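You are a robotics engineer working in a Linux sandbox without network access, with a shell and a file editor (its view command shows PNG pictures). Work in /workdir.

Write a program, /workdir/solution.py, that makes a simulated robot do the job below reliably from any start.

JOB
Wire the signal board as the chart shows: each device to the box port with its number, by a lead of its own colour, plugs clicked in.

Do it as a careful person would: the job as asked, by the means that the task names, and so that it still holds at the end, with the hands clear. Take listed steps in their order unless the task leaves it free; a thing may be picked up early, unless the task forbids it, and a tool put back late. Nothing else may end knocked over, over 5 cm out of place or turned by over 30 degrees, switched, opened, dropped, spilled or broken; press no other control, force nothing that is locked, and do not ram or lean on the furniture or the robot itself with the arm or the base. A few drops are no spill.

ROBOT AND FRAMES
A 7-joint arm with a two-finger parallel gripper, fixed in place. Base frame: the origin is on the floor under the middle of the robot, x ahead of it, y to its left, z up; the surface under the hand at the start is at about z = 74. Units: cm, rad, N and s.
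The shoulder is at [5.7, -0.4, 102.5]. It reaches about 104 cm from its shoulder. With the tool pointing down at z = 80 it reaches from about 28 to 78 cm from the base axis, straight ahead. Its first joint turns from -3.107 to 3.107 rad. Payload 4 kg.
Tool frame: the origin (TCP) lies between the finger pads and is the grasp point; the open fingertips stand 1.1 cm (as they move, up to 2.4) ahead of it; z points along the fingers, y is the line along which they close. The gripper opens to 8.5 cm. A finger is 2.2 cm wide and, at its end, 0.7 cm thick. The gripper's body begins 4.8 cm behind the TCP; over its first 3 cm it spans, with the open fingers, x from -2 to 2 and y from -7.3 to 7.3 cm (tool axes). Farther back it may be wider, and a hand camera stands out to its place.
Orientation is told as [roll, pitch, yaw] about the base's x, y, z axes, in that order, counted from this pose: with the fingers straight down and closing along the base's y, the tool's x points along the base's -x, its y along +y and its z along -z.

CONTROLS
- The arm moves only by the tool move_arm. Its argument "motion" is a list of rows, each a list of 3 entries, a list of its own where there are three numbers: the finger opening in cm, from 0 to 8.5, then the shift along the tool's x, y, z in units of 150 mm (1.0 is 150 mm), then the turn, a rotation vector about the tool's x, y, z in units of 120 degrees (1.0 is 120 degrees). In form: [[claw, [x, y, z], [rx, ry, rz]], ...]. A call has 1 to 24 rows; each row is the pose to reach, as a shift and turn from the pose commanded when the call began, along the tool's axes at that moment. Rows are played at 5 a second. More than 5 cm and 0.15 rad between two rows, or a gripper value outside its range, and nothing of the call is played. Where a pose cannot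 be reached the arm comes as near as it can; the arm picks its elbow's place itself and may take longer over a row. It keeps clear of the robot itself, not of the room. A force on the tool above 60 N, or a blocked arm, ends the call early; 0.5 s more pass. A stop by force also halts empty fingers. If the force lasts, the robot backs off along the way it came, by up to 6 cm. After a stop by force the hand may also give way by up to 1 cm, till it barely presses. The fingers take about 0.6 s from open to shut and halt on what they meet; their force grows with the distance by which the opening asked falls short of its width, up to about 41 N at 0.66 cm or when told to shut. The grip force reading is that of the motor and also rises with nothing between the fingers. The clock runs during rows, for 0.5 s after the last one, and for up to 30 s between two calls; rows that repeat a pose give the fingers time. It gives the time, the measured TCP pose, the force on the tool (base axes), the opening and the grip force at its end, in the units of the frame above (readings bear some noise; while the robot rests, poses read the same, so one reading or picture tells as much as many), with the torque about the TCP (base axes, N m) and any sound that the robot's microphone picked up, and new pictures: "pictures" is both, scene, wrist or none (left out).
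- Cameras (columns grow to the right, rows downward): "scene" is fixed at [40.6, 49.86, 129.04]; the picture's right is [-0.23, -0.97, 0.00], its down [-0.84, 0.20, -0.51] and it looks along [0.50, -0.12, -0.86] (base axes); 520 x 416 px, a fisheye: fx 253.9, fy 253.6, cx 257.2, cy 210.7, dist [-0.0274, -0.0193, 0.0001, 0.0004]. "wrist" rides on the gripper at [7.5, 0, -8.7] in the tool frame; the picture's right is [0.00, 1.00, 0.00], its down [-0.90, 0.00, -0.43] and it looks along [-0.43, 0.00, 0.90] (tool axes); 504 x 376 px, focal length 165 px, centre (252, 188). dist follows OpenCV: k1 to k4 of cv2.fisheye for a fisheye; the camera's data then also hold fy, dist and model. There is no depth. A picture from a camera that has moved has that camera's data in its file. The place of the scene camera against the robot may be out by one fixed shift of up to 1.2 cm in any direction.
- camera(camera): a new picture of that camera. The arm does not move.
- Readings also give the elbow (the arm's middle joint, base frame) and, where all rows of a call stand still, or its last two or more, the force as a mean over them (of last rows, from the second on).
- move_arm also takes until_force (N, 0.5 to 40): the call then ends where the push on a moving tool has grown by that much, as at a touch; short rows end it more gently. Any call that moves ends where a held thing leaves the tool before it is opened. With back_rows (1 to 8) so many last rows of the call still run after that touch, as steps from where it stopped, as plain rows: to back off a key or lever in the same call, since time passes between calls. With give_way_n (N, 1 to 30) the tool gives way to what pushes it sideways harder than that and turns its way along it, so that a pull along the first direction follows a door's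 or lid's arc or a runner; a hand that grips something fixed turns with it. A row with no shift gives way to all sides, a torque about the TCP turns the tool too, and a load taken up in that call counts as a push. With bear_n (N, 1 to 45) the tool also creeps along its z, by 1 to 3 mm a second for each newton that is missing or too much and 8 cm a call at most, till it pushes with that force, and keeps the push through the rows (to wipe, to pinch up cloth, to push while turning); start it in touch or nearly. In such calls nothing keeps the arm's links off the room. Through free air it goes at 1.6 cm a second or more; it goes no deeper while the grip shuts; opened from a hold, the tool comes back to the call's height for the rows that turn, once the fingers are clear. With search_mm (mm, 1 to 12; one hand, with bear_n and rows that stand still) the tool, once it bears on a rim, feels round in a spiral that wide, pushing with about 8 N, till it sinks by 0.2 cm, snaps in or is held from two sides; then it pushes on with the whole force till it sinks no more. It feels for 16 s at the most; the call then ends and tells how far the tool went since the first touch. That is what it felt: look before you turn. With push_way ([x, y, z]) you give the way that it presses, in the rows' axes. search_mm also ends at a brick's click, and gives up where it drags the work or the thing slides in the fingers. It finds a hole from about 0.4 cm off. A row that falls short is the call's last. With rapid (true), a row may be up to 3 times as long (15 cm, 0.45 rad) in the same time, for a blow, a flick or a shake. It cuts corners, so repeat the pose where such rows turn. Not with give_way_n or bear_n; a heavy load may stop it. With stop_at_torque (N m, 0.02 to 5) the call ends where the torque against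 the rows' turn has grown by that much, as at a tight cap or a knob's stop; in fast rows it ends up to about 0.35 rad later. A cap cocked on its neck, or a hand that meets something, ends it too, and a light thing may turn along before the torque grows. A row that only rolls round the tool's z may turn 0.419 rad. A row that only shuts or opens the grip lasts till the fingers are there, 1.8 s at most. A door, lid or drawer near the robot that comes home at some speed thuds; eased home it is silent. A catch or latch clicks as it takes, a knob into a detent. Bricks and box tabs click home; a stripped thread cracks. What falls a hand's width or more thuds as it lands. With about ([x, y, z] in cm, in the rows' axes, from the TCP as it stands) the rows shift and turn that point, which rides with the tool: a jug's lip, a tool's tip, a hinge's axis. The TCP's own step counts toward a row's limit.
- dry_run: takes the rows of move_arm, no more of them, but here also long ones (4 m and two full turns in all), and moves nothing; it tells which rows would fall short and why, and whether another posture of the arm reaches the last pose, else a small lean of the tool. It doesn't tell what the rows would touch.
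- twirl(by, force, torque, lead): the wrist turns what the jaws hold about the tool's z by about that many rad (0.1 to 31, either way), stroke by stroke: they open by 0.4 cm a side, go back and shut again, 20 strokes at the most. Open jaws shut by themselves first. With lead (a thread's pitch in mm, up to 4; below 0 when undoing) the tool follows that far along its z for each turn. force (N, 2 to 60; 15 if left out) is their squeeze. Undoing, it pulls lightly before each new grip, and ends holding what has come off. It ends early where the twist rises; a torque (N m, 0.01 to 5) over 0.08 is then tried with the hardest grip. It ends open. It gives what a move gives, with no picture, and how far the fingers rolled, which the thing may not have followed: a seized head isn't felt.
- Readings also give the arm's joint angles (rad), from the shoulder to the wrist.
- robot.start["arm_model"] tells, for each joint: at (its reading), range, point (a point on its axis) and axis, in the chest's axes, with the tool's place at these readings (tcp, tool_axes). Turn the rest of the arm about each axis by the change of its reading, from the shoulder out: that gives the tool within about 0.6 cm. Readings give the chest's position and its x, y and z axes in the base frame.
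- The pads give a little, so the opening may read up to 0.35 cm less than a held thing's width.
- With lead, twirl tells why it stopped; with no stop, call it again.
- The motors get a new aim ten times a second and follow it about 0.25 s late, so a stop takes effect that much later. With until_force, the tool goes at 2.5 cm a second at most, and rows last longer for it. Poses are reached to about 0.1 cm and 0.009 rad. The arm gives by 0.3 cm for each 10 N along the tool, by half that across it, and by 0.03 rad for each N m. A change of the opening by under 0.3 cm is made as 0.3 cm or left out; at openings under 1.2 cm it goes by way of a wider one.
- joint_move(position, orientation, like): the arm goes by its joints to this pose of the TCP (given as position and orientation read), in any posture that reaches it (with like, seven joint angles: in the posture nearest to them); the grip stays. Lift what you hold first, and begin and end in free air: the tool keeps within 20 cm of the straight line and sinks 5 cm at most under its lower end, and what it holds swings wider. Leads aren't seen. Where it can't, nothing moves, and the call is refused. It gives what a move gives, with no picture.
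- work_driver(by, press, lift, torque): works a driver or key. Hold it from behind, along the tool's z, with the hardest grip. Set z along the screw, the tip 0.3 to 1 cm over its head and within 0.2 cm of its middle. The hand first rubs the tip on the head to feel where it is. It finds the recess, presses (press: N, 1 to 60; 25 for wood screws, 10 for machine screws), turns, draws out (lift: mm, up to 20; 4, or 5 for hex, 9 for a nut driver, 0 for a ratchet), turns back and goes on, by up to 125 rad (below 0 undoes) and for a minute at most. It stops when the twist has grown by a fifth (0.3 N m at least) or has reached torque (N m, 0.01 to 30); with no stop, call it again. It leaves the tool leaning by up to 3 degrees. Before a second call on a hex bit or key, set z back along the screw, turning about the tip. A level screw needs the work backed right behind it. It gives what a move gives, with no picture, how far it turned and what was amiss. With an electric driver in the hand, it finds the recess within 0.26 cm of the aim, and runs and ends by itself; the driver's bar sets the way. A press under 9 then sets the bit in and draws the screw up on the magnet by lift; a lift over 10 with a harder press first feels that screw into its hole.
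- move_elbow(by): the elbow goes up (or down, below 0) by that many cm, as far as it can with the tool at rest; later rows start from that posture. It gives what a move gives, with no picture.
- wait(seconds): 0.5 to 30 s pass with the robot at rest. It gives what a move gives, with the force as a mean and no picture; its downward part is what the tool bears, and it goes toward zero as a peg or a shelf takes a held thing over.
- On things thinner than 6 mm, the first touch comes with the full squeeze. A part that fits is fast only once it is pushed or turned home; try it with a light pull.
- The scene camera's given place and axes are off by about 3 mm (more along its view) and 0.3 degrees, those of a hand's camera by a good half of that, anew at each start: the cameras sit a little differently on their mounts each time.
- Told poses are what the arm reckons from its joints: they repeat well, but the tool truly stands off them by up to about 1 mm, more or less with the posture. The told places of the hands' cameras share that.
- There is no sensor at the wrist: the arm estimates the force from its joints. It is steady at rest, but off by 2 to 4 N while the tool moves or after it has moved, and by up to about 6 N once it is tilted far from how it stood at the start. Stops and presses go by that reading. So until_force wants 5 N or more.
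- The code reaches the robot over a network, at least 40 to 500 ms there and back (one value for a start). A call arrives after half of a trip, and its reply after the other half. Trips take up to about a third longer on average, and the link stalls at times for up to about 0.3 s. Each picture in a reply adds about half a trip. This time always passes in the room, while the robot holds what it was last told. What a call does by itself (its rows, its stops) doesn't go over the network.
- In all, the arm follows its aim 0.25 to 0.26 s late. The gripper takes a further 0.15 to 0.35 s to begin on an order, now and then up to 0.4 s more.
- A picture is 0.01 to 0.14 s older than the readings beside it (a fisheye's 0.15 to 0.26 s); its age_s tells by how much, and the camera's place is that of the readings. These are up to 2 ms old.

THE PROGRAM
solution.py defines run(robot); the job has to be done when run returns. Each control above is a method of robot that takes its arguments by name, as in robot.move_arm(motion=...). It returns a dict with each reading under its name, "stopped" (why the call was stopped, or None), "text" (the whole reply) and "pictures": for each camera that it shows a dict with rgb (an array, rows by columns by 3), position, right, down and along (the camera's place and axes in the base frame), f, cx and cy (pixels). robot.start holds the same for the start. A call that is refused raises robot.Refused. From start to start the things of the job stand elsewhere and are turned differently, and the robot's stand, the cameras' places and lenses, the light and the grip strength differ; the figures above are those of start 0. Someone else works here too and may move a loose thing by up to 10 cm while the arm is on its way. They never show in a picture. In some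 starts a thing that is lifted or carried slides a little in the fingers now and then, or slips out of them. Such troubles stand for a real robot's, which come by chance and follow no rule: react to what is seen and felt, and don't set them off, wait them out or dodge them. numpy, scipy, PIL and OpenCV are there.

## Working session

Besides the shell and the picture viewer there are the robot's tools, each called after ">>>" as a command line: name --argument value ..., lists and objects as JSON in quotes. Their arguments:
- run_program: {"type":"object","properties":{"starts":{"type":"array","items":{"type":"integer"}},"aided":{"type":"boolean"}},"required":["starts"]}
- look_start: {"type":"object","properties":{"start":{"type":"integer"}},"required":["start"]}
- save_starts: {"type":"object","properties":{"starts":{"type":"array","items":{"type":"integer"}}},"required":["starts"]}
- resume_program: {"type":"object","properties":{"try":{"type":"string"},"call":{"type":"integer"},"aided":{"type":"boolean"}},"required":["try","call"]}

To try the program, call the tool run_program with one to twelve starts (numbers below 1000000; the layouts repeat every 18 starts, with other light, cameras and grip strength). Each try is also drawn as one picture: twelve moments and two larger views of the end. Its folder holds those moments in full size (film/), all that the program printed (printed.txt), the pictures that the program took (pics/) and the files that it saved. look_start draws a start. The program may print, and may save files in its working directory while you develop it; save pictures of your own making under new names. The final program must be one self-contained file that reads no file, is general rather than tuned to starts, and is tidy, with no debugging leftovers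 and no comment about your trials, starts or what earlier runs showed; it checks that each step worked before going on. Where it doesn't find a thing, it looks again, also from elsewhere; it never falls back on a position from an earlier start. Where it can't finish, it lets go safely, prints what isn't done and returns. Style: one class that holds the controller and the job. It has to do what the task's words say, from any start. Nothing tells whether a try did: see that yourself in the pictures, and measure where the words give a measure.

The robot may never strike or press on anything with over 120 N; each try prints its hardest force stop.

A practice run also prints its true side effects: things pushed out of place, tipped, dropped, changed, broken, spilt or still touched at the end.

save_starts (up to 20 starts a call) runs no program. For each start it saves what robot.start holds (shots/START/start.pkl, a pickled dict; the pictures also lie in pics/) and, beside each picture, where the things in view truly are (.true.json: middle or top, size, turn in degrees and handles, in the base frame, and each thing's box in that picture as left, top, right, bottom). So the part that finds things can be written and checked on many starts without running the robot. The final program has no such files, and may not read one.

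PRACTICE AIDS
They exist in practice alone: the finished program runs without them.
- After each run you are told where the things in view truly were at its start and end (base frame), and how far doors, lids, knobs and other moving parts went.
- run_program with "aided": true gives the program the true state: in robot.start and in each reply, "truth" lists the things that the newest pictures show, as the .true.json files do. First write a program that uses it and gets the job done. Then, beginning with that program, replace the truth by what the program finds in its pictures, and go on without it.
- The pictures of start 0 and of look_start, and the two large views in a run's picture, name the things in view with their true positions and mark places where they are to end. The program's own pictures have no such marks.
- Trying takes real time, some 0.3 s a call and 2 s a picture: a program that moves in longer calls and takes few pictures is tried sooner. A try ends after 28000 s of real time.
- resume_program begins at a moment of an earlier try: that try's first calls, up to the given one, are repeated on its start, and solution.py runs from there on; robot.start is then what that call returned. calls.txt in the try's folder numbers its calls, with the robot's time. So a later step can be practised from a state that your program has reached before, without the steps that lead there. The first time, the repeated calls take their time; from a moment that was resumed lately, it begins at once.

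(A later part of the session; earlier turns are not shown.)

>>> run_program --starts '[1,3,6,9,10,11,12,13,14,15,16,17]'

```text
start 1: the program ran to its end; ended at 52 s after 26 calls; force stops 0; side effects: none; picture: runs/035_start1/film.png
truly, at the start (base frame, cm): yellow lead middle [62.1, 52.5, 74.3]; yellow plug middle [60.5, 42.5, 74.8], turned 110.0 degrees; yellow plug middle [63.9, 42.6, 74.8], turned 160.0 degrees; blue lead middle [40.1, 52.4, 74.3]; blue plug middle [37.8, 42.6, 74.8], turned 43.0 degrees; blue plug middle [41.2, 42.4, 74.8], turned 148.0 degrees; yellow lead middle [73.6, 54.6, 74.3]; yellow plug middle [72.8, 44.6, 74.8], turned 115.0 degrees; yellow plug middle [76.1, 44.9, 74.8], turned 164.0 degrees; blue lead middle [53.0, 56.3, 74.3]; blue plug middle [52.6, 46.2, 74.8], turned 54.0 degrees; blue plug middle [56.0, 46.7, 74.8], turned 159.0 degrees; red lead middle [37.6, 11.8, 74.3]; red plug middle [36.4, 21.9, 74.8], turned -156.0 degrees; red plug middle [39.8, 21.7, 74.8], turned -29.0 degrees; blue lead middle [62.6, -19.8, 74.3]
truly, at the end (base frame, cm): yellow lead middle [62.1, 52.5, 74.3]; yellow plug middle [60.5, 42.5, 74.8], turned 110.0 degrees; blue lead middle [40.1, 52.4, 74.3]; blue plug middle [37.8, 42.6, 74.8], turned 43.0 degrees; blue plug middle [41.2, 42.4, 74.8], turned 148.0 degrees; yellow lead middle [73.6, 54.6, 74.3]; blue lead middle [53.0, 56.3, 74.3]; blue plug middle [52.6, 46.2, 74.8], turned 54.0 degrees; blue plug middle [56.0, 46.7, 74.8], turned 159.0 degrees; red lead middle [37.6, 11.8, 74.3]; red plug middle [36.4, 21.9, 74.8], turned -156.0 degrees; red plug middle [39.8, 21.7, 74.8], turned -29.0 degrees; blue lead middle [62.6, -19.8, 74.3]; blue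 plug middle [60.2, -10.0, 74.8], turned -72.0 degrees; blue plug middle [63.5, -9.7, 74.8], turned -46.0 degrees; yellow lead middle [55.2, -19.5, 74.3]

start 3: the program ran to its end; ended at 55 s after 26 calls; force stops 0; side effects: none; picture: runs/035_start3/film.png
truly, at the start (base frame, cm): yellow lead middle [70.6, 40.0, 75.1]; yellow plug middle [70.6, 30.1, 74.8], turned 35.0 degrees; yellow plug middle [73.7, 31.2, 74.8], turned -166.0 degrees; blue lead middle [43.1, 37.5, 74.3]; blue plug middle [37.3, 29.3, 74.8], turned 21.0 degrees; blue plug middle [40.4, 27.9, 74.8], turned 127.0 degrees; yellow lead middle [69.2, 47.4, 74.3]; yellow plug middle [66.1, 37.8, 74.8], turned 86.0 degrees; yellow plug middle [69.4, 37.3, 74.8], turned 161.0 degrees; blue lead middle [60.2, 46.8, 74.3]; blue plug middle [55.1, 38.1, 74.8], turned 26.0 degrees; blue plug middle [58.3, 36.9, 74.8], turned 131.0 degrees; red lead middle [41.7, 8.0, 74.3]; red plug middle [37.5, 17.1, 74.8], turned -146.0 degrees; red plug middle [40.7, 18.2, 74.8], turned -34.0 degrees; blue lead middle [64.3, -15.4, 74.3]
truly, at the end (base frame, cm): yellow lead middle [70.6, 40.0, 75.1]; blue lead middle [43.1, 37.5, 74.3]; blue plug middle [37.3, 29.3, 74.8], turned 21.0 degrees; blue plug middle [40.4, 27.9, 74.8], turned 127.0 degrees; blue lead middle [60.2, 46.8, 74.3]; blue plug middle [55.1, 38.1, 74.8], turned 26.0 degrees; blue plug middle [58.3, 36.9, 74.8], turned 131.0 degrees; red lead middle [41.7, 8.0, 74.3]; red plug middle [37.5, 17.1, 74.8], turned -146.0 degrees; red plug middle [40.7, 18.2, 74.8], turned -34.0 degrees; blue lead middle [64.3, -15.4, 74.3]; blue plug middle [67.0, -5.7, 74.8], turned -149.0 degrees; blue plug middle [70.1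, -7.1, 74.8], turned -108.0 degrees; yellow lead middle [58.4, -22.8, 74.5]; yellow plug middle [57.6, -12.7, 74.8], turned 176.0 degrees; yellow plug middle [61.1, -13.2, 74.8], turned 165.0 degrees

start 6: the program ran to its end; ended at 58 s after 26 calls; force stops 0; side effects: none; picture: runs/035_start6/film.png
truly, at the start (base frame, cm): yellow lead middle [72.7, 53.9, 74.3]; yellow plug middle [70.3, 44.1, 74.8], turned 106.0 degrees; yellow plug middle [73.7, 43.8, 74.8], turned 155.0 degrees; blue lead middle [50.7, 42.3, 74.3]; blue plug middle [49.7, 32.0, 74.8], turned 33.0 degrees; blue plug middle [53.0, 32.8, 74.8], turned 28.0 degrees; yellow lead middle [78.8, 53.9, 74.3]; yellow plug middle [77.5, 43.9, 74.8], turned 112.0 degrees; yellow plug middle [80.9, 44.0, 74.8], turned 161.0 degrees; blue lead middle [51.4, 50.6, 74.5]; blue plug middle [54.2, 41.2, 74.8], turned 16.0 degrees; blue plug middle [57.3, 42.4, 74.8], turned 28.0 degrees; red lead middle [47.4, 7.4, 74.3]; red plug middle [47.2, 17.5, 74.8], turned -161.0 degrees; red plug middle [50.6, 17.0, 74.8], turned -35.0 degrees; blue lead middle [72.9, -18.7, 74.3]
truly, at the end (base frame, cm): yellow lead middle [72.7, 53.9, 74.3]; yellow plug middle [70.3, 44.1, 74.8], turned 106.0 degrees; yellow plug middle [73.7, 43.8, 74.8], turned 155.0 degrees; blue lead middle [50.7, 42.3, 74.3]; blue plug middle [49.7, 32.0, 74.8], turned 33.0 degrees; blue plug middle [53.0, 32.8, 74.8], turned 28.0 degrees; yellow lead middle [78.8, 53.9, 74.3]; yellow plug middle [77.5, 43.9, 74.8], turned 112.0 degrees; yellow plug middle [80.9, 44.0, 74.8], turned 161.0 degrees; blue lead middle [51.4, 50.6, 74.5]; blue plug middle [54.2, 41.2, 74.8], turned 16.0 degrees; blue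 plug middle [57.3, 42.4, 74.8], turned 28.0 degrees; red lead middle [47.4, 7.4, 74.3]; red plug middle [47.2, 17.5, 74.8], turned -161.0 degrees; red plug middle [50.6, 17.0, 74.8], turned -35.0 degrees; blue lead middle [83.6, -17.7, 74.3]

start 9: the program ran to its end; ended at 51 s after 26 calls; force stops 0; side effects: none; picture: runs/035_start9/film.png
truly, at the start (base frame, cm): yellow lead middle [61.7, 43.2, 74.3]; yellow plug middle [60.0, 33.3, 74.8], turned 110.0 degrees; yellow plug middle [63.4, 33.3, 74.8], turned 159.0 degrees; blue lead middle [41.5, 40.5, 74.3]; blue plug middle [40.9, 30.5, 74.8], turned 53.0 degrees; blue plug middle [44.3, 30.9, 74.8], turned 158.0 degrees; yellow lead middle [71.8, 36.8, 74.3]; yellow plug middle [67.4, 27.7, 74.8], turned 93.0 degrees; yellow plug middle [70.7, 26.8, 74.8], turned 143.0 degrees; blue lead middle [50.9, 42.1, 74.3]; blue plug middle [51.6, 32.1, 74.8], turned 60.0 degrees; blue plug middle [54.9, 32.9, 74.8], turned 166.0 degrees; red lead middle [36.1, 7.0, 74.3]; red plug middle [38.3, 16.9, 74.8], turned 173.0 degrees; red plug middle [41.5, 15.6, 74.8], turned -61.0 degrees; blue lead middle [62.1, -29.0, 74.3]
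truly, at the end (base frame, cm): yellow lead middle [61.7, 43.2, 74.3]; yellow plug middle [60.0, 33.3, 74.8], turned 110.0 degrees; blue lead middle [41.5, 40.5, 74.3]; blue plug middle [40.9, 30.5, 74.8], turned 53.0 degrees; blue plug middle [44.3, 30.9, 74.8], turned 158.0 degrees; blue lead middle [50.9, 42.1, 74.3]; blue plug middle [51.6, 32.1, 74.8], turned 60.0 degrees; blue plug middle [54.9, 32.9, 74.8], turned 166.0 degrees; red lead middle [36.1, 7.0, 74.3]; red plug middle [38.3, 16.9, 74.8], turned 173.0 degrees; red plug middle [41.5, 15.6, 74.8], turned -61.0 degrees; blue lead middle [62.1, -29.0, 74.3]; blue plug middle [60.5, -19.0, 74.8], turned -76.0 degrees; blue plug middle [63.9, -19.1, 74.8], turned -51.0 degrees; yellow lead middle [55.9, -29.2, 74.3]; yellow plug middle [53.6, -19.4, 74.8], turned -31.0 degrees

start 10: the program ran to its end; ended at 50 s after 26 calls; force stops 0; side effects: none; picture: runs/035_start10/film.png
truly, at the start (base frame, cm): yellow lead middle [74.9, 30.9, 74.3]; yellow plug middle [71.9, 21.2, 74.8], turned 99.0 degrees; yellow plug middle [75.2, 20.8, 74.8], turned 143.0 degrees; blue lead middle [53.5, 40.0, 74.3]; blue plug middle [52.0, 30.1, 74.8], turned 48.0 degrees; blue plug middle [55.4, 30.2, 74.8], turned 153.0 degrees; yellow lead middle [75.4, 40.4, 74.4]; yellow plug middle [74.7, 30.3, 74.8], turned -39.0 degrees; yellow plug middle [78.2, 30.7, 74.8], turned 14.0 degrees; blue lead middle [60.7, 37.0, 74.3]; blue plug middle [58.7, 27.2, 74.8], turned 45.0 degrees; blue plug middle [62.0, 27.1, 74.8], turned 150.0 degrees; red lead middle [45.7, -10.0, 74.3]; red plug middle [44.7, -0.1, 74.8], turned -162.0 degrees; red plug middle [48.1, -0.3, 74.8], turned -72.0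 degrees; blue lead middle [67.9, -36.1, 74.3]
truly, at the end (base frame, cm): yellow lead middle [74.9, 30.9, 74.3]; yellow plug middle [71.9, 21.2, 74.8], turned 99.0 degrees; yellow plug middle [75.2, 20.8, 74.8], turned 143.0 degrees; blue lead middle [53.5, 40.0, 74.3]; blue plug middle [52.0, 30.1, 74.8], turned 48.0 degrees; blue plug middle [55.4, 30.2, 74.8], turned 153.0 degrees; yellow lead middle [75.4, 40.4, 74.4]; yellow plug middle [74.7, 30.3, 74.8], turned -39.0 degrees; yellow plug middle [78.2, 30.7, 74.8], turned 14.0 degrees; blue lead middle [60.7, 37.0, 74.3]; blue plug middle [58.7, 27.2, 74.8], turned 45.0 degrees; blue plug middle [62.0, 27.1, 74.8], turned 150.0 degrees; red lead middle [45.7, -10.0, 74.3]; red plug middle [44.7, -0.1, 74.8], turned -162.0 degrees; red plug middle [48.1, -0.3, 74.8], turned -72.0 degrees; yellow lead middle [51.9, -27.3, 74.3]

start 11: the program ran to its end; ended at 57 s after 26 calls; force stops 0; side effects: none; picture: runs/035_start11/film.png
truly, at the start (base frame, cm): yellow lead middle [78.9, 37.0, 74.3]; yellow plug middle [73.6, 28.4, 74.8], turned 88.0 degrees; yellow plug middle [76.7, 27.1, 74.8], turned 137.0 degrees; blue lead middle [55.6, 48.7, 74.5]; blue plug middle [48.8, 41.1, 74.8], turned 146.0 degrees; blue plug middle [51.8, 39.5, 74.8], turned 147.0 degrees; yellow lead middle [74.8, 45.0, 74.3]; yellow plug middle [68.5, 37.0, 74.8], turned 81.0 degrees; yellow plug middle [71.5, 35.4, 74.8], turned 131.0 degrees; blue lead middle [60.4, 47.1, 74.8]; blue plug middle [61.5, 37.6, 74.8], turned 0.0 degrees; blue plug middle [64.5, 38.2, 74.9], turned 13.0 degrees; red lead middle [40.2, 1.8, 74.3]; red plug middle [42.1, 11.7, 74.8], turned 162.0 degrees;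 red plug middle [45.3, 10.5, 74.8], turned 163.0 degrees; blue lead middle [76.4, -16.7, 74.3]
truly, at the end (base frame, cm): yellow lead middle [78.9, 37.0, 74.3]; blue lead middle [55.6, 48.7, 74.5]; blue plug middle [48.8, 41.1, 74.8], turned 146.0 degrees; blue plug middle [51.8, 39.5, 74.8], turned 147.0 degrees; yellow lead middle [74.8, 45.0, 74.3]; blue lead middle [60.4, 47.1, 74.8]; blue plug middle [61.5, 37.6, 74.8], turned 0.0 degrees; blue plug middle [64.5, 38.2, 74.9], turned 13.0 degrees; red lead middle [40.2, 1.8, 74.3]; red plug middle [42.1, 11.7, 74.8], turned 162.0 degrees; red plug middle [45.3, 10.5, 74.8], turned 163.0 degrees; blue lead middle [76.4, -16.7, 74.3]; blue plug middle [74.0, -6.8, 74.8], turned -59.0 degrees; yellow lead middle [60.4, -28.9, 74.3]; yellow plug middle [59.2, -18.9, 74.8], turned -39.0 degrees; yellow plug middle [62.6, -19.1, 74.8], turned -37.0 degrees

start 12: the program ran to its end; ended at 51 s after 26 calls; force stops 0; side effects: none; picture: runs/035_start12/film.png
truly, at the start (base frame, cm): yellow lead middle [75.8, 27.2, 74.4]; yellow plug middle [71.9, 17.8, 74.8], turned 166.0 degrees; yellow plug middle [75.1, 17.2, 74.8], turned 165.0 degrees; blue lead middle [44.3, 35.2, 74.3]; blue plug middle [44.5, 25.1, 74.8], turned 57.0 degrees; blue plug middle [47.8, 25.7, 74.8], turned 163.0 degrees; yellow lead middle [76.3, 34.0, 74.3]; yellow plug middle [69.5, 26.5, 74.8], turned 1.0 degrees; yellow plug middle [72.2, 24.8, 74.8], turned 123.0 degrees; blue lead middle [55.7, 38.0, 74.3]; blue plug middle [58.4, 28.3, 74.8], turned 72.0 degrees; blue plug middle [61.5, 29.7, 74.8], turned 177.0 degrees; red lead middle [41.8, 2.2, 74.3]; red plug middle [41.6, 12.4, 74.8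], turned -162.0 degrees; red plug middle [45.0, 11.8, 74.8], turned -35.0 degrees; blue lead middle [66.8, -34.8, 74.3]
truly, at the end (base frame, cm): yellow lead middle [75.8, 27.2, 74.4]; blue lead middle [44.3, 35.2, 74.3]; blue plug middle [44.5, 25.1, 74.8], turned 57.0 degrees; blue plug middle [47.8, 25.7, 74.8], turned 163.0 degrees; yellow lead middle [76.3, 34.0, 74.3]; blue lead middle [55.7, 38.0, 74.3]; blue plug middle [58.4, 28.3, 74.8], turned 72.0 degrees; blue plug middle [61.5, 29.7, 74.8], turned 177.0 degrees; red lead middle [41.8, 2.2, 74.3]; red plug middle [41.6, 12.4, 74.8], turned -162.0 degrees; red plug middle [45.0, 11.8, 74.8], turned -35.0 degrees; blue lead middle [66.8, -34.8, 74.3]; blue plug middle [65.3, -24.8, 74.8], turned -87.0 degrees; blue plug middle [68.7, -24.9, 74.8], turned -149.0 degrees; yellow lead middle [60.2, -34.5, 74.3]; yellow plug middle [58.5, -24.6, 74.8], turned -39.0 degrees

start 13: the program ran to its end; ended at 52 s after 26 calls; force stops 0; side effects: none; picture: runs/035_start13/film.png
truly, at the start (base frame, cm): yellow lead middle [58.4, 38.3, 75.0]; yellow plug middle [60.6, 28.7, 74.8], turned -165.0 degrees; yellow plug middle [63.8, 29.6, 74.8], turned -167.0 degrees; blue lead middle [33.4, 47.2, 74.3]; blue plug middle [35.4, 37.4, 74.8], turned 68.0 degrees; blue plug middle [38.6, 38.6, 74.8], turned 173.0 degrees; yellow lead middle [62.1, 51.6, 74.3]; yellow plug middle [63.6, 41.5, 74.8], turned 128.0 degrees; yellow plug middle [66.8, 42.6, 74.8], turned 177.0 degrees; blue lead middle [56.0, 46.9, 74.3]; blue plug middle [54.4, 37.0, 74.8], turned 60.0 degrees; blue plug middle [57.8, 37.0, 74.8], turned 175.0 degrees; red lead middle [34.0, -2.3, 74.3]; red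 plug middle [32.3, 7.6, 74.8], turned -152.0 degrees; red plug middle [35.7, 7.6, 74.8], turned -26.0 degrees; blue lead middle [56.6, -23.1, 74.3]
truly, at the end (base frame, cm): yellow lead middle [58.4, 38.3, 75.0]; yellow plug middle [60.6, 28.7, 74.8], turned -165.0 degrees; yellow plug middle [63.8, 29.6, 74.8], turned -167.0 degrees; blue lead middle [33.4, 47.2, 74.3]; blue plug middle [35.4, 37.4, 74.8], turned 68.0 degrees; blue plug middle [38.6, 38.6, 74.8], turned 173.0 degrees; yellow lead middle [62.1, 51.6, 74.3]; yellow plug middle [63.6, 41.5, 74.8], turned 128.0 degrees; yellow plug middle [66.8, 42.6, 74.8], turned 177.0 degrees; blue lead middle [56.0, 46.9, 74.3]; blue plug middle [54.4, 37.0, 74.8], turned 60.0 degrees; blue plug middle [57.8, 37.0, 74.8], turned 175.0 degrees; red lead middle [34.0, -2.3, 74.3]; red plug middle [32.3, 7.6, 74.8], turned -152.0 degrees; red plug middle [35.7, 7.6, 74.8], turned -26.0 degrees; yellow lead middle [50.2, -24.5, 74.3]

start 14: the program ran to its end; ended at 58 s after 30 calls; force stops 0; side effects: none; picture: runs/035_start14/film.png
truly, at the start (base frame, cm): yellow lead middle [65.8, 33.3, 74.3]; yellow plug middle [69.3, 24.2, 74.8], turned 109.0 degrees; yellow plug middle [72.4, 25.5, 74.8], turned -171.0 degrees; blue lead middle [41.5, 46.1, 74.3]; blue plug middle [43.5, 36.2, 74.8], turned 68.0 degrees; blue plug middle [46.6, 37.5, 74.8], turned 173.0 degrees; yellow lead middle [74.9, 42.9, 74.3]; yellow plug middle [69.3, 34.5, 74.8], turned -17.0 degrees; yellow plug middle [72.4, 33.1, 74.8], turned 133.0 degrees; blue lead middle [51.9, 41.5, 74.3]; blue plug middle [51.1, 31.5, 74.8], turned 52.0 degrees; blue plug middle [54.4, 31.8, 74.8], turned 157.0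 degrees; red lead middle [42.5, -1.8, 74.3]; red plug middle [37.8, 6.7, 74.8], turned -112.0 degrees; red plug middle [40.8, 8.3, 74.8], turned -15.0 degrees; blue lead middle [68.1, -16.0, 74.4]
truly, at the end (base frame, cm): yellow lead middle [65.8, 33.3, 74.3]; blue lead middle [41.5, 46.1, 74.3]; blue plug middle [43.5, 36.2, 74.8], turned 68.0 degrees; blue plug middle [46.6, 37.5, 74.8], turned 173.0 degrees; yellow lead middle [74.9, 42.9, 74.3]; blue lead middle [51.9, 41.5, 74.3]; blue plug middle [51.1, 31.5, 74.8], turned 52.0 degrees; blue plug middle [54.4, 31.8, 74.8], turned 157.0 degrees; red lead middle [42.5, -1.8, 74.3]; red plug middle [37.8, 6.7, 74.8], turned -112.0 degrees; red plug middle [40.8, 8.3, 74.8], turned -15.0 degrees; yellow lead middle [59.2, -27.5, 75.5]; blue lead middle [67.2, -24.9, 74.3]; yellow lead middle [46.2, -30.2, 74.3]

start 15: the program ran to its end; ended at 51 s after 26 calls; force stops 0; side effects: none; picture: runs/035_start15/film.png
truly, at the start (base frame, cm): yellow lead middle [77.0, 38.5, 74.3]; yellow plug middle [75.3, 28.5, 74.8], turned 100.0 degrees; yellow plug middle [78.7, 28.5, 74.8], turned 161.0 degrees; blue lead middle [61.4, 40.4, 74.3]; blue plug middle [56.8, 31.5, 74.8], turned 29.0 degrees; blue plug middle [60.0, 30.5, 74.8], turned 134.0 degrees; yellow lead middle [82.9, 28.7, 74.3]; blue lead middle [69.7, 40.7, 74.3]; blue plug middle [67.3, 30.9, 74.8], turned 43.0 degrees; blue plug middle [70.7, 30.6, 74.8], turned 148.0 degrees; red lead middle [52.5, 4.0, 74.3]; red plug middle [53.4, 14.1, 74.8], turned -167.0 degrees; red plug middle [56.7, 13.2, 74.8], turned -41.0 degrees; blue lead middle [76.9, -36.5, 74.3]; blue plug middle [75.1, -26.6, 74.8],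 turned -75.0 degrees; blue plug middle [78.5, -26.5, 74.8], turned -49.0 degrees
truly, at the end (base frame, cm): yellow lead middle [77.0, 38.5, 74.3]; yellow plug middle [75.3, 28.5, 74.8], turned 100.0 degrees; yellow plug middle [78.7, 28.5, 74.8], turned 161.0 degrees; blue lead middle [61.4, 40.4, 74.3]; blue plug middle [56.8, 31.5, 74.8], turned 29.0 degrees; blue plug middle [60.0, 30.5, 74.8], turned 134.0 degrees; yellow lead middle [82.9, 28.7, 74.3]; blue lead middle [69.7, 40.7, 74.3]; blue plug middle [67.3, 30.9, 74.8], turned 43.0 degrees; blue plug middle [70.7, 30.6, 74.8], turned 148.0 degrees; red lead middle [52.5, 4.0, 74.3]; red plug middle [53.4, 14.1, 74.8], turned -167.0 degrees; red plug middle [56.7, 13.2, 74.8], turned -41.0 degrees; yellow lead middle [50.3, -28.7, 74.3]; yellow plug middle [54.4, -19.5, 74.8], turned 155.0 degrees

start 16: the program ran to its end; ended at 62 s after 32 calls; force stops 0; side effects: none; picture: runs/035_start16/film.png
truly, at the start (base frame, cm): yellow lead middle [62.0, 43.5, 74.3]; yellow plug middle [60.3, 33.5, 74.8], turned 100.0 degrees; yellow plug middle [63.7, 33.5, 74.8], turned 161.0 degrees; blue lead middle [40.5, 43.4, 74.3]; blue plug middle [43.6, 33.9, 74.8], turned 74.0 degrees; blue plug middle [46.6, 35.4, 74.8], turned 179.0 degrees; yellow lead middle [73.8, 41.5, 74.3]; yellow plug middle [70.8, 31.9, 74.8], turned 102.0 degrees; yellow plug middle [74.2, 31.4, 74.8], turned 152.0 degrees; blue lead middle [51.7, 42.1, 74.3]; blue plug middle [51.3, 32.0, 74.8], turned 54.0 degrees; blue plug middle [54.7, 32.4, 74.8], turned 159.0 degrees; red lead middle [39.7, -1.6, 74.3]; red plug middle [37.4, 8.1, 74.8], turned -135.0 degrees; red plug middle [40.8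, 8.1, 74.8], turned -72.0 degrees; blue lead middle [62.0, -29.6, 74.3]
truly, at the end (base frame, cm): yellow lead middle [62.0, 43.5, 74.3]; yellow plug middle [60.3, 33.5, 74.8], turned 100.0 degrees; yellow plug middle [63.7, 33.5, 74.8], turned 161.0 degrees; blue lead middle [40.5, 43.4, 74.3]; blue plug middle [43.6, 33.9, 74.8], turned 74.0 degrees; blue plug middle [46.6, 35.4, 74.8], turned 179.0 degrees; yellow lead middle [73.8, 41.5, 74.3]; yellow plug middle [70.8, 31.9, 74.8], turned 102.0 degrees; yellow plug middle [74.2, 31.4, 74.8], turned 152.0 degrees; blue lead middle [51.7, 42.1, 74.3]; blue plug middle [51.3, 32.0, 74.8], turned 54.0 degrees; blue plug middle [54.7, 32.4, 74.8], turned 159.0 degrees; red lead middle [39.7, -1.6, 74.3]; red plug middle [37.4, 8.1, 74.8], turned -135.0 degrees; red plug middle [40.8, 8.1, 74.8], turned -72.0 degrees; blue lead middle [62.0, -29.6, 74.3]

start 17: the program ran to its end; ended at 51 s after 26 calls; force stops 0; side effects: none; picture: runs/035_start17/film.png
truly, at the start (base frame, cm): yellow lead middle [72.0, 38.5, 74.3]; yellow plug middle [70.3, 28.5, 74.8], turned 100.0 degrees; yellow plug middle [73.7, 28.5, 74.8], turned 161.0 degrees; blue lead middle [50.2, 36.4, 74.3]; blue plug middle [49.6, 26.4, 74.8], turned 53.0 degrees; blue plug middle [53.0, 26.8, 74.8], turned 158.0 degrees; yellow lead middle [85.2, 31.8, 74.3]; yellow plug middle [90.1, 22.9, 74.8], turned 148.0 degrees; yellow plug middle [92.8, 25.0, 74.8], turned -162.0 degrees; blue lead middle [62.4, 37.1, 74.3]; blue plug middle [62.2, 27.1, 74.8], turned 55.0 degrees; blue plug middle [65.5, 27.5, 74.8], turned 160.0 degrees; red lead middle [52.7, -11.1, 74.3]; red plug middle [49.2, -1.7,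 74.8], turned -146.0 degrees; red plug middle [52.5, -0.9, 74.8], turned -7.0 degrees; blue lead middle [75.3, -26.2, 74.3]
truly, at the end (base frame, cm): yellow lead middle [72.0, 38.5, 74.3]; yellow plug middle [70.3, 28.5, 74.8], turned 100.0 degrees; blue lead middle [50.2, 36.4, 74.3]; blue plug middle [49.6, 26.4, 74.8], turned 53.0 degrees; blue plug middle [53.0, 26.8, 74.8], turned 158.0 degrees; blue lead middle [62.4, 37.1, 74.3]; blue plug middle [62.2, 27.1, 74.8], turned 55.0 degrees; blue plug middle [65.5, 27.5, 74.8], turned 160.0 degrees; red lead middle [52.7, -11.1, 74.3]; red plug middle [49.2, -1.7, 74.8], turned -146.0 degrees; red plug middle [52.5, -0.9, 74.8], turned -7.0 degrees; blue lead middle [75.3, -26.2, 74.3]; yellow lead middle [65.6, -34.1, 74.3]; blue lead middle [79.3, -35.8, 74.3]; yellow lead middle [55.1, -36.4, 74.3]; yellow plug middle [51.7, -27.0, 74.8], turned -26.0 degrees
```

```bash
cd /workdir && ls && wc -l src/* && cat build.sh && cat d_a.py && cat dev_common.py
```

```text
__pycache__
build.sh
core.py
d_a.py
d_b.py
d_c.py
d_g.py
d_l.py
d_p.py
d_s.py
d_survey.py
d_t.py
d_u.py
d_x.py
dev_common.py
e1.py
e2.py
e3.py
ed.py
geo.py
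hv.py
lg.sh
lib.py
mk.sh
off.py
pics
runs
sc.py
sheet.py
shots
shots.py
sm.py
solution.py
src
start0
t_cal.py
t_ins.py
t_ins2.py
t_plug.py
v
view.py
  186 src/00_head.py
  172 src/10_kin.py
  175 src/20_motion.py
   59 src/30_pictures.py
  165 src/40_board.py
  200 src/50_plugs.py
  208 src/60_grasp.py
  193 src/70_insert.py
  194 src/80_job.py
 1552 total
#!/bin/bash
# build.sh            -> final solution.py ; build.sh dev_file -> dev solution.py
cd /workdir
cat $(ls src/*.py | grep -v 99_) > core.py
if [ -z "$1" ]; then cat core.py src/99_tail.py > solution.py; else cat core.py dev_common.py "$1" > solution.py; fi
python3 -m py_compile solution.py
class Dev(DevBase):
    def trace(self, *a):
        if a[0] == "FREE END" and self.robot.last.get("truth") is not None:
            a = a + ("|", self.lead_text(self.socket_point(self.wire.device) + 2.1 * UP, self.wire.device), "bend", self.wire.bend)
        super().trace(*a)
    def advance(self, wire):
        self.wire = wire; self.steps += 1
        if self.steps > 7: raise SystemExit
        super().advance(wire)
def run(robot):
    j = Dev(robot)
    try:
        j.survey(); j.log("survey", j.board.origin, len(j.loose))
        for k, w in enumerate(j.wires):
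            j.steps = 0; j.checkpoint("w%d" % k)
            if not j.wire_up(w): j.log("GAVE UP"); break
            if j.popped or k in (3, 8):
                j.popped = False
                for v in (10, -10): j.look(j.from_board([3, v, 0]), 27, 0, 0.7)
                j.trace("looked")
    except SystemExit: j.log("STOPPED")
    except Exception:
        j.log(traceback.format_exc()[-900:])
    j.dump()


import pickle, time, sys, traceback
np.set_printoptions(precision=2, suppress=True, linewidth=220)
LOG = open("log.txt", "w")
class Counter:
    def __init__(self, robot, n=0):
        self.__dict__.update(r=robot, n=n, start=robot.start, Refused=robot.Refused, last=None)
    def __getattr__(self, name):
        f = getattr(self.r, name)
        def call(**k):
            self.n += 1
            self.last = f(**k)
            return self.last
        return call
class DevBase(SignalBoardJob):
    def __init__(self, robot, state=None):
        self.t0 = time.time(); self.shots = []
        if state:
            d = pickle.load(open(state, "rb")); n = d.pop("n")
            self.__dict__.update(d); self.robot = Counter(robot, n)
            if "position" in robot.start: self.note(robot.start)
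        else:
            super().__init__(Counter(robot))
    def checkpoint(self, name):
        d = {k: v for k, v in self.__dict__.items() if k not in ("robot", "shots", "t0", "reply")}
        d["n"] = self.robot.n
        d["reply"] = {k: v for k, v in self.reply.items() if k != "pictures"}
        pickle.dump(d, open("ck_%s.pkl" % name, "wb")); self.log("CHECKPOINT", name, "call", self.robot.n)
    def log(self, *a):
        print("[%5.0f %4.0f]" % (self.reply["time"], time.time() - self.t0), *a, file=LOG, flush=True)
    def note(self, reply):
        super().note(reply)
        h = reply.get("heard")
        if h and h != "snap": self.log("HEARD", h, "call", getattr(self.robot, "n", 0))
    def shoot(self):
        s = super().shoot()
        self.shots.append(Record(rgb=s.rgb.astype(np.uint8), f=s.f, tcp=s.tcp, tool=s.tool, centre=s.centre, time=self.reply["time"], joints=self.joints, truth=self.robot.last.get("truth")))
        s.id = len(self.shots) - 1
        return s
    def play(self, poses, opening=None, **o):
        ok = super().play(poses, opening, **o)
        if not ok and not ("until_force" in o and self.reply["stopped"]):
            self.log("play failed:", self.position, self.joints, [l[:160] for l in self.reply["text"].split("\n") if l.startswith(("stopped", "out of"))])
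        return ok
    def swing(self, p, a, j):
        t = self.reply["time"]; q = self.joints
        ok = super().swing(p, a, j); self.log("swing", ok, "%.1fs" % (self.reply["time"] - t)); return ok
    def raise_elbow(self):
        t = self.reply["time"]; q = self.joints; p = self.position
        super().raise_elbow(); self.log("elbow", q, "->", self.joints, self.position - p, "%.1fs" % (self.reply["time"] - t))
    def dump(self, **extra):
        pickle.dump(dict(shots=self.shots, board=self.board, mount=self.mount, chart=self.chart, table=self.table, white=self.white, edge=self.edge, **extra), open("dump.pkl", "wb"))
    def trace(self, *a):
        self.log(*[np.round(x, 2) if isinstance(x, (float, np.floating)) else x for x in a], "#%d" % (len(self.shots) - 1))
    def scene(self):
        return self.robot.camera(camera="scene")
    def things(self, colour, near=None, reach=34, fresh=True):
        r = self.scene() if fresh else self.robot.last
        out = []
        for t in r.get("truth") or []:
            if colour in t["name"] and ("plug" in t["name"] or "lead" in t["name"]):
                c = np.array(t["centre"])
                if near is None or length(c - near) < reach:
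                    b = self.to_board(c) + [0, 0, 4]
                    if "plug" in t["name"]: out.append("P(%.1f %.1f %.1f t%d)" % (*b, t.get("tilt", 0)))
                    else: out.append("L(%.0f %.0f %.0f)" % tuple(b))
        return " ".join(out)
    def lead_state(self, A, reply=None):
        r = reply or self.robot.last
        T = r.get("truth") or []
        for t in T:
            if "lead" in t["name"]:
                c = np.array(t["corners"])
                for cc in (c, c[::-1]):
                    if length(cc[0] - A) < 3.6:
                        ps = [p for p in T if "plug" in p["name"] and length(np.array(p["centre"]) - cc[-1]) < 3.2]
                        ps.sort(key=lambda p: abs(length(np.array(p["centre"]) - cc[-1]) - 2.67))
                        B = np.array(ps[0]["centre"]) if ps else None
                        return cc, B
        return None, None
    def lead_text(self, A, sock):
        cc, B = self.lead_state(A)
        if cc is None: return "unseen"
        s = self.socket_local(sock) - [0, 0, 4]
        f = lambda p: "(%.0f %.0f %.0f)" % tuple(self.to_board(p) - s)
        if B is None: return "tail%s" % f(cc[-1]) + " via " + f(cc[1]) + f(cc[2])
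        w = unit(B - cc[-1])
        return "B(%5.1f %5.1f %4.1f h%4d p%3d)" % (*(self.to_board(B - 0.425 * w) - s), np.degrees(heading_of(w)), np.degrees(np.arcsin(w[2]))) + " via " + f(cc[1]) + f(cc[2])
```

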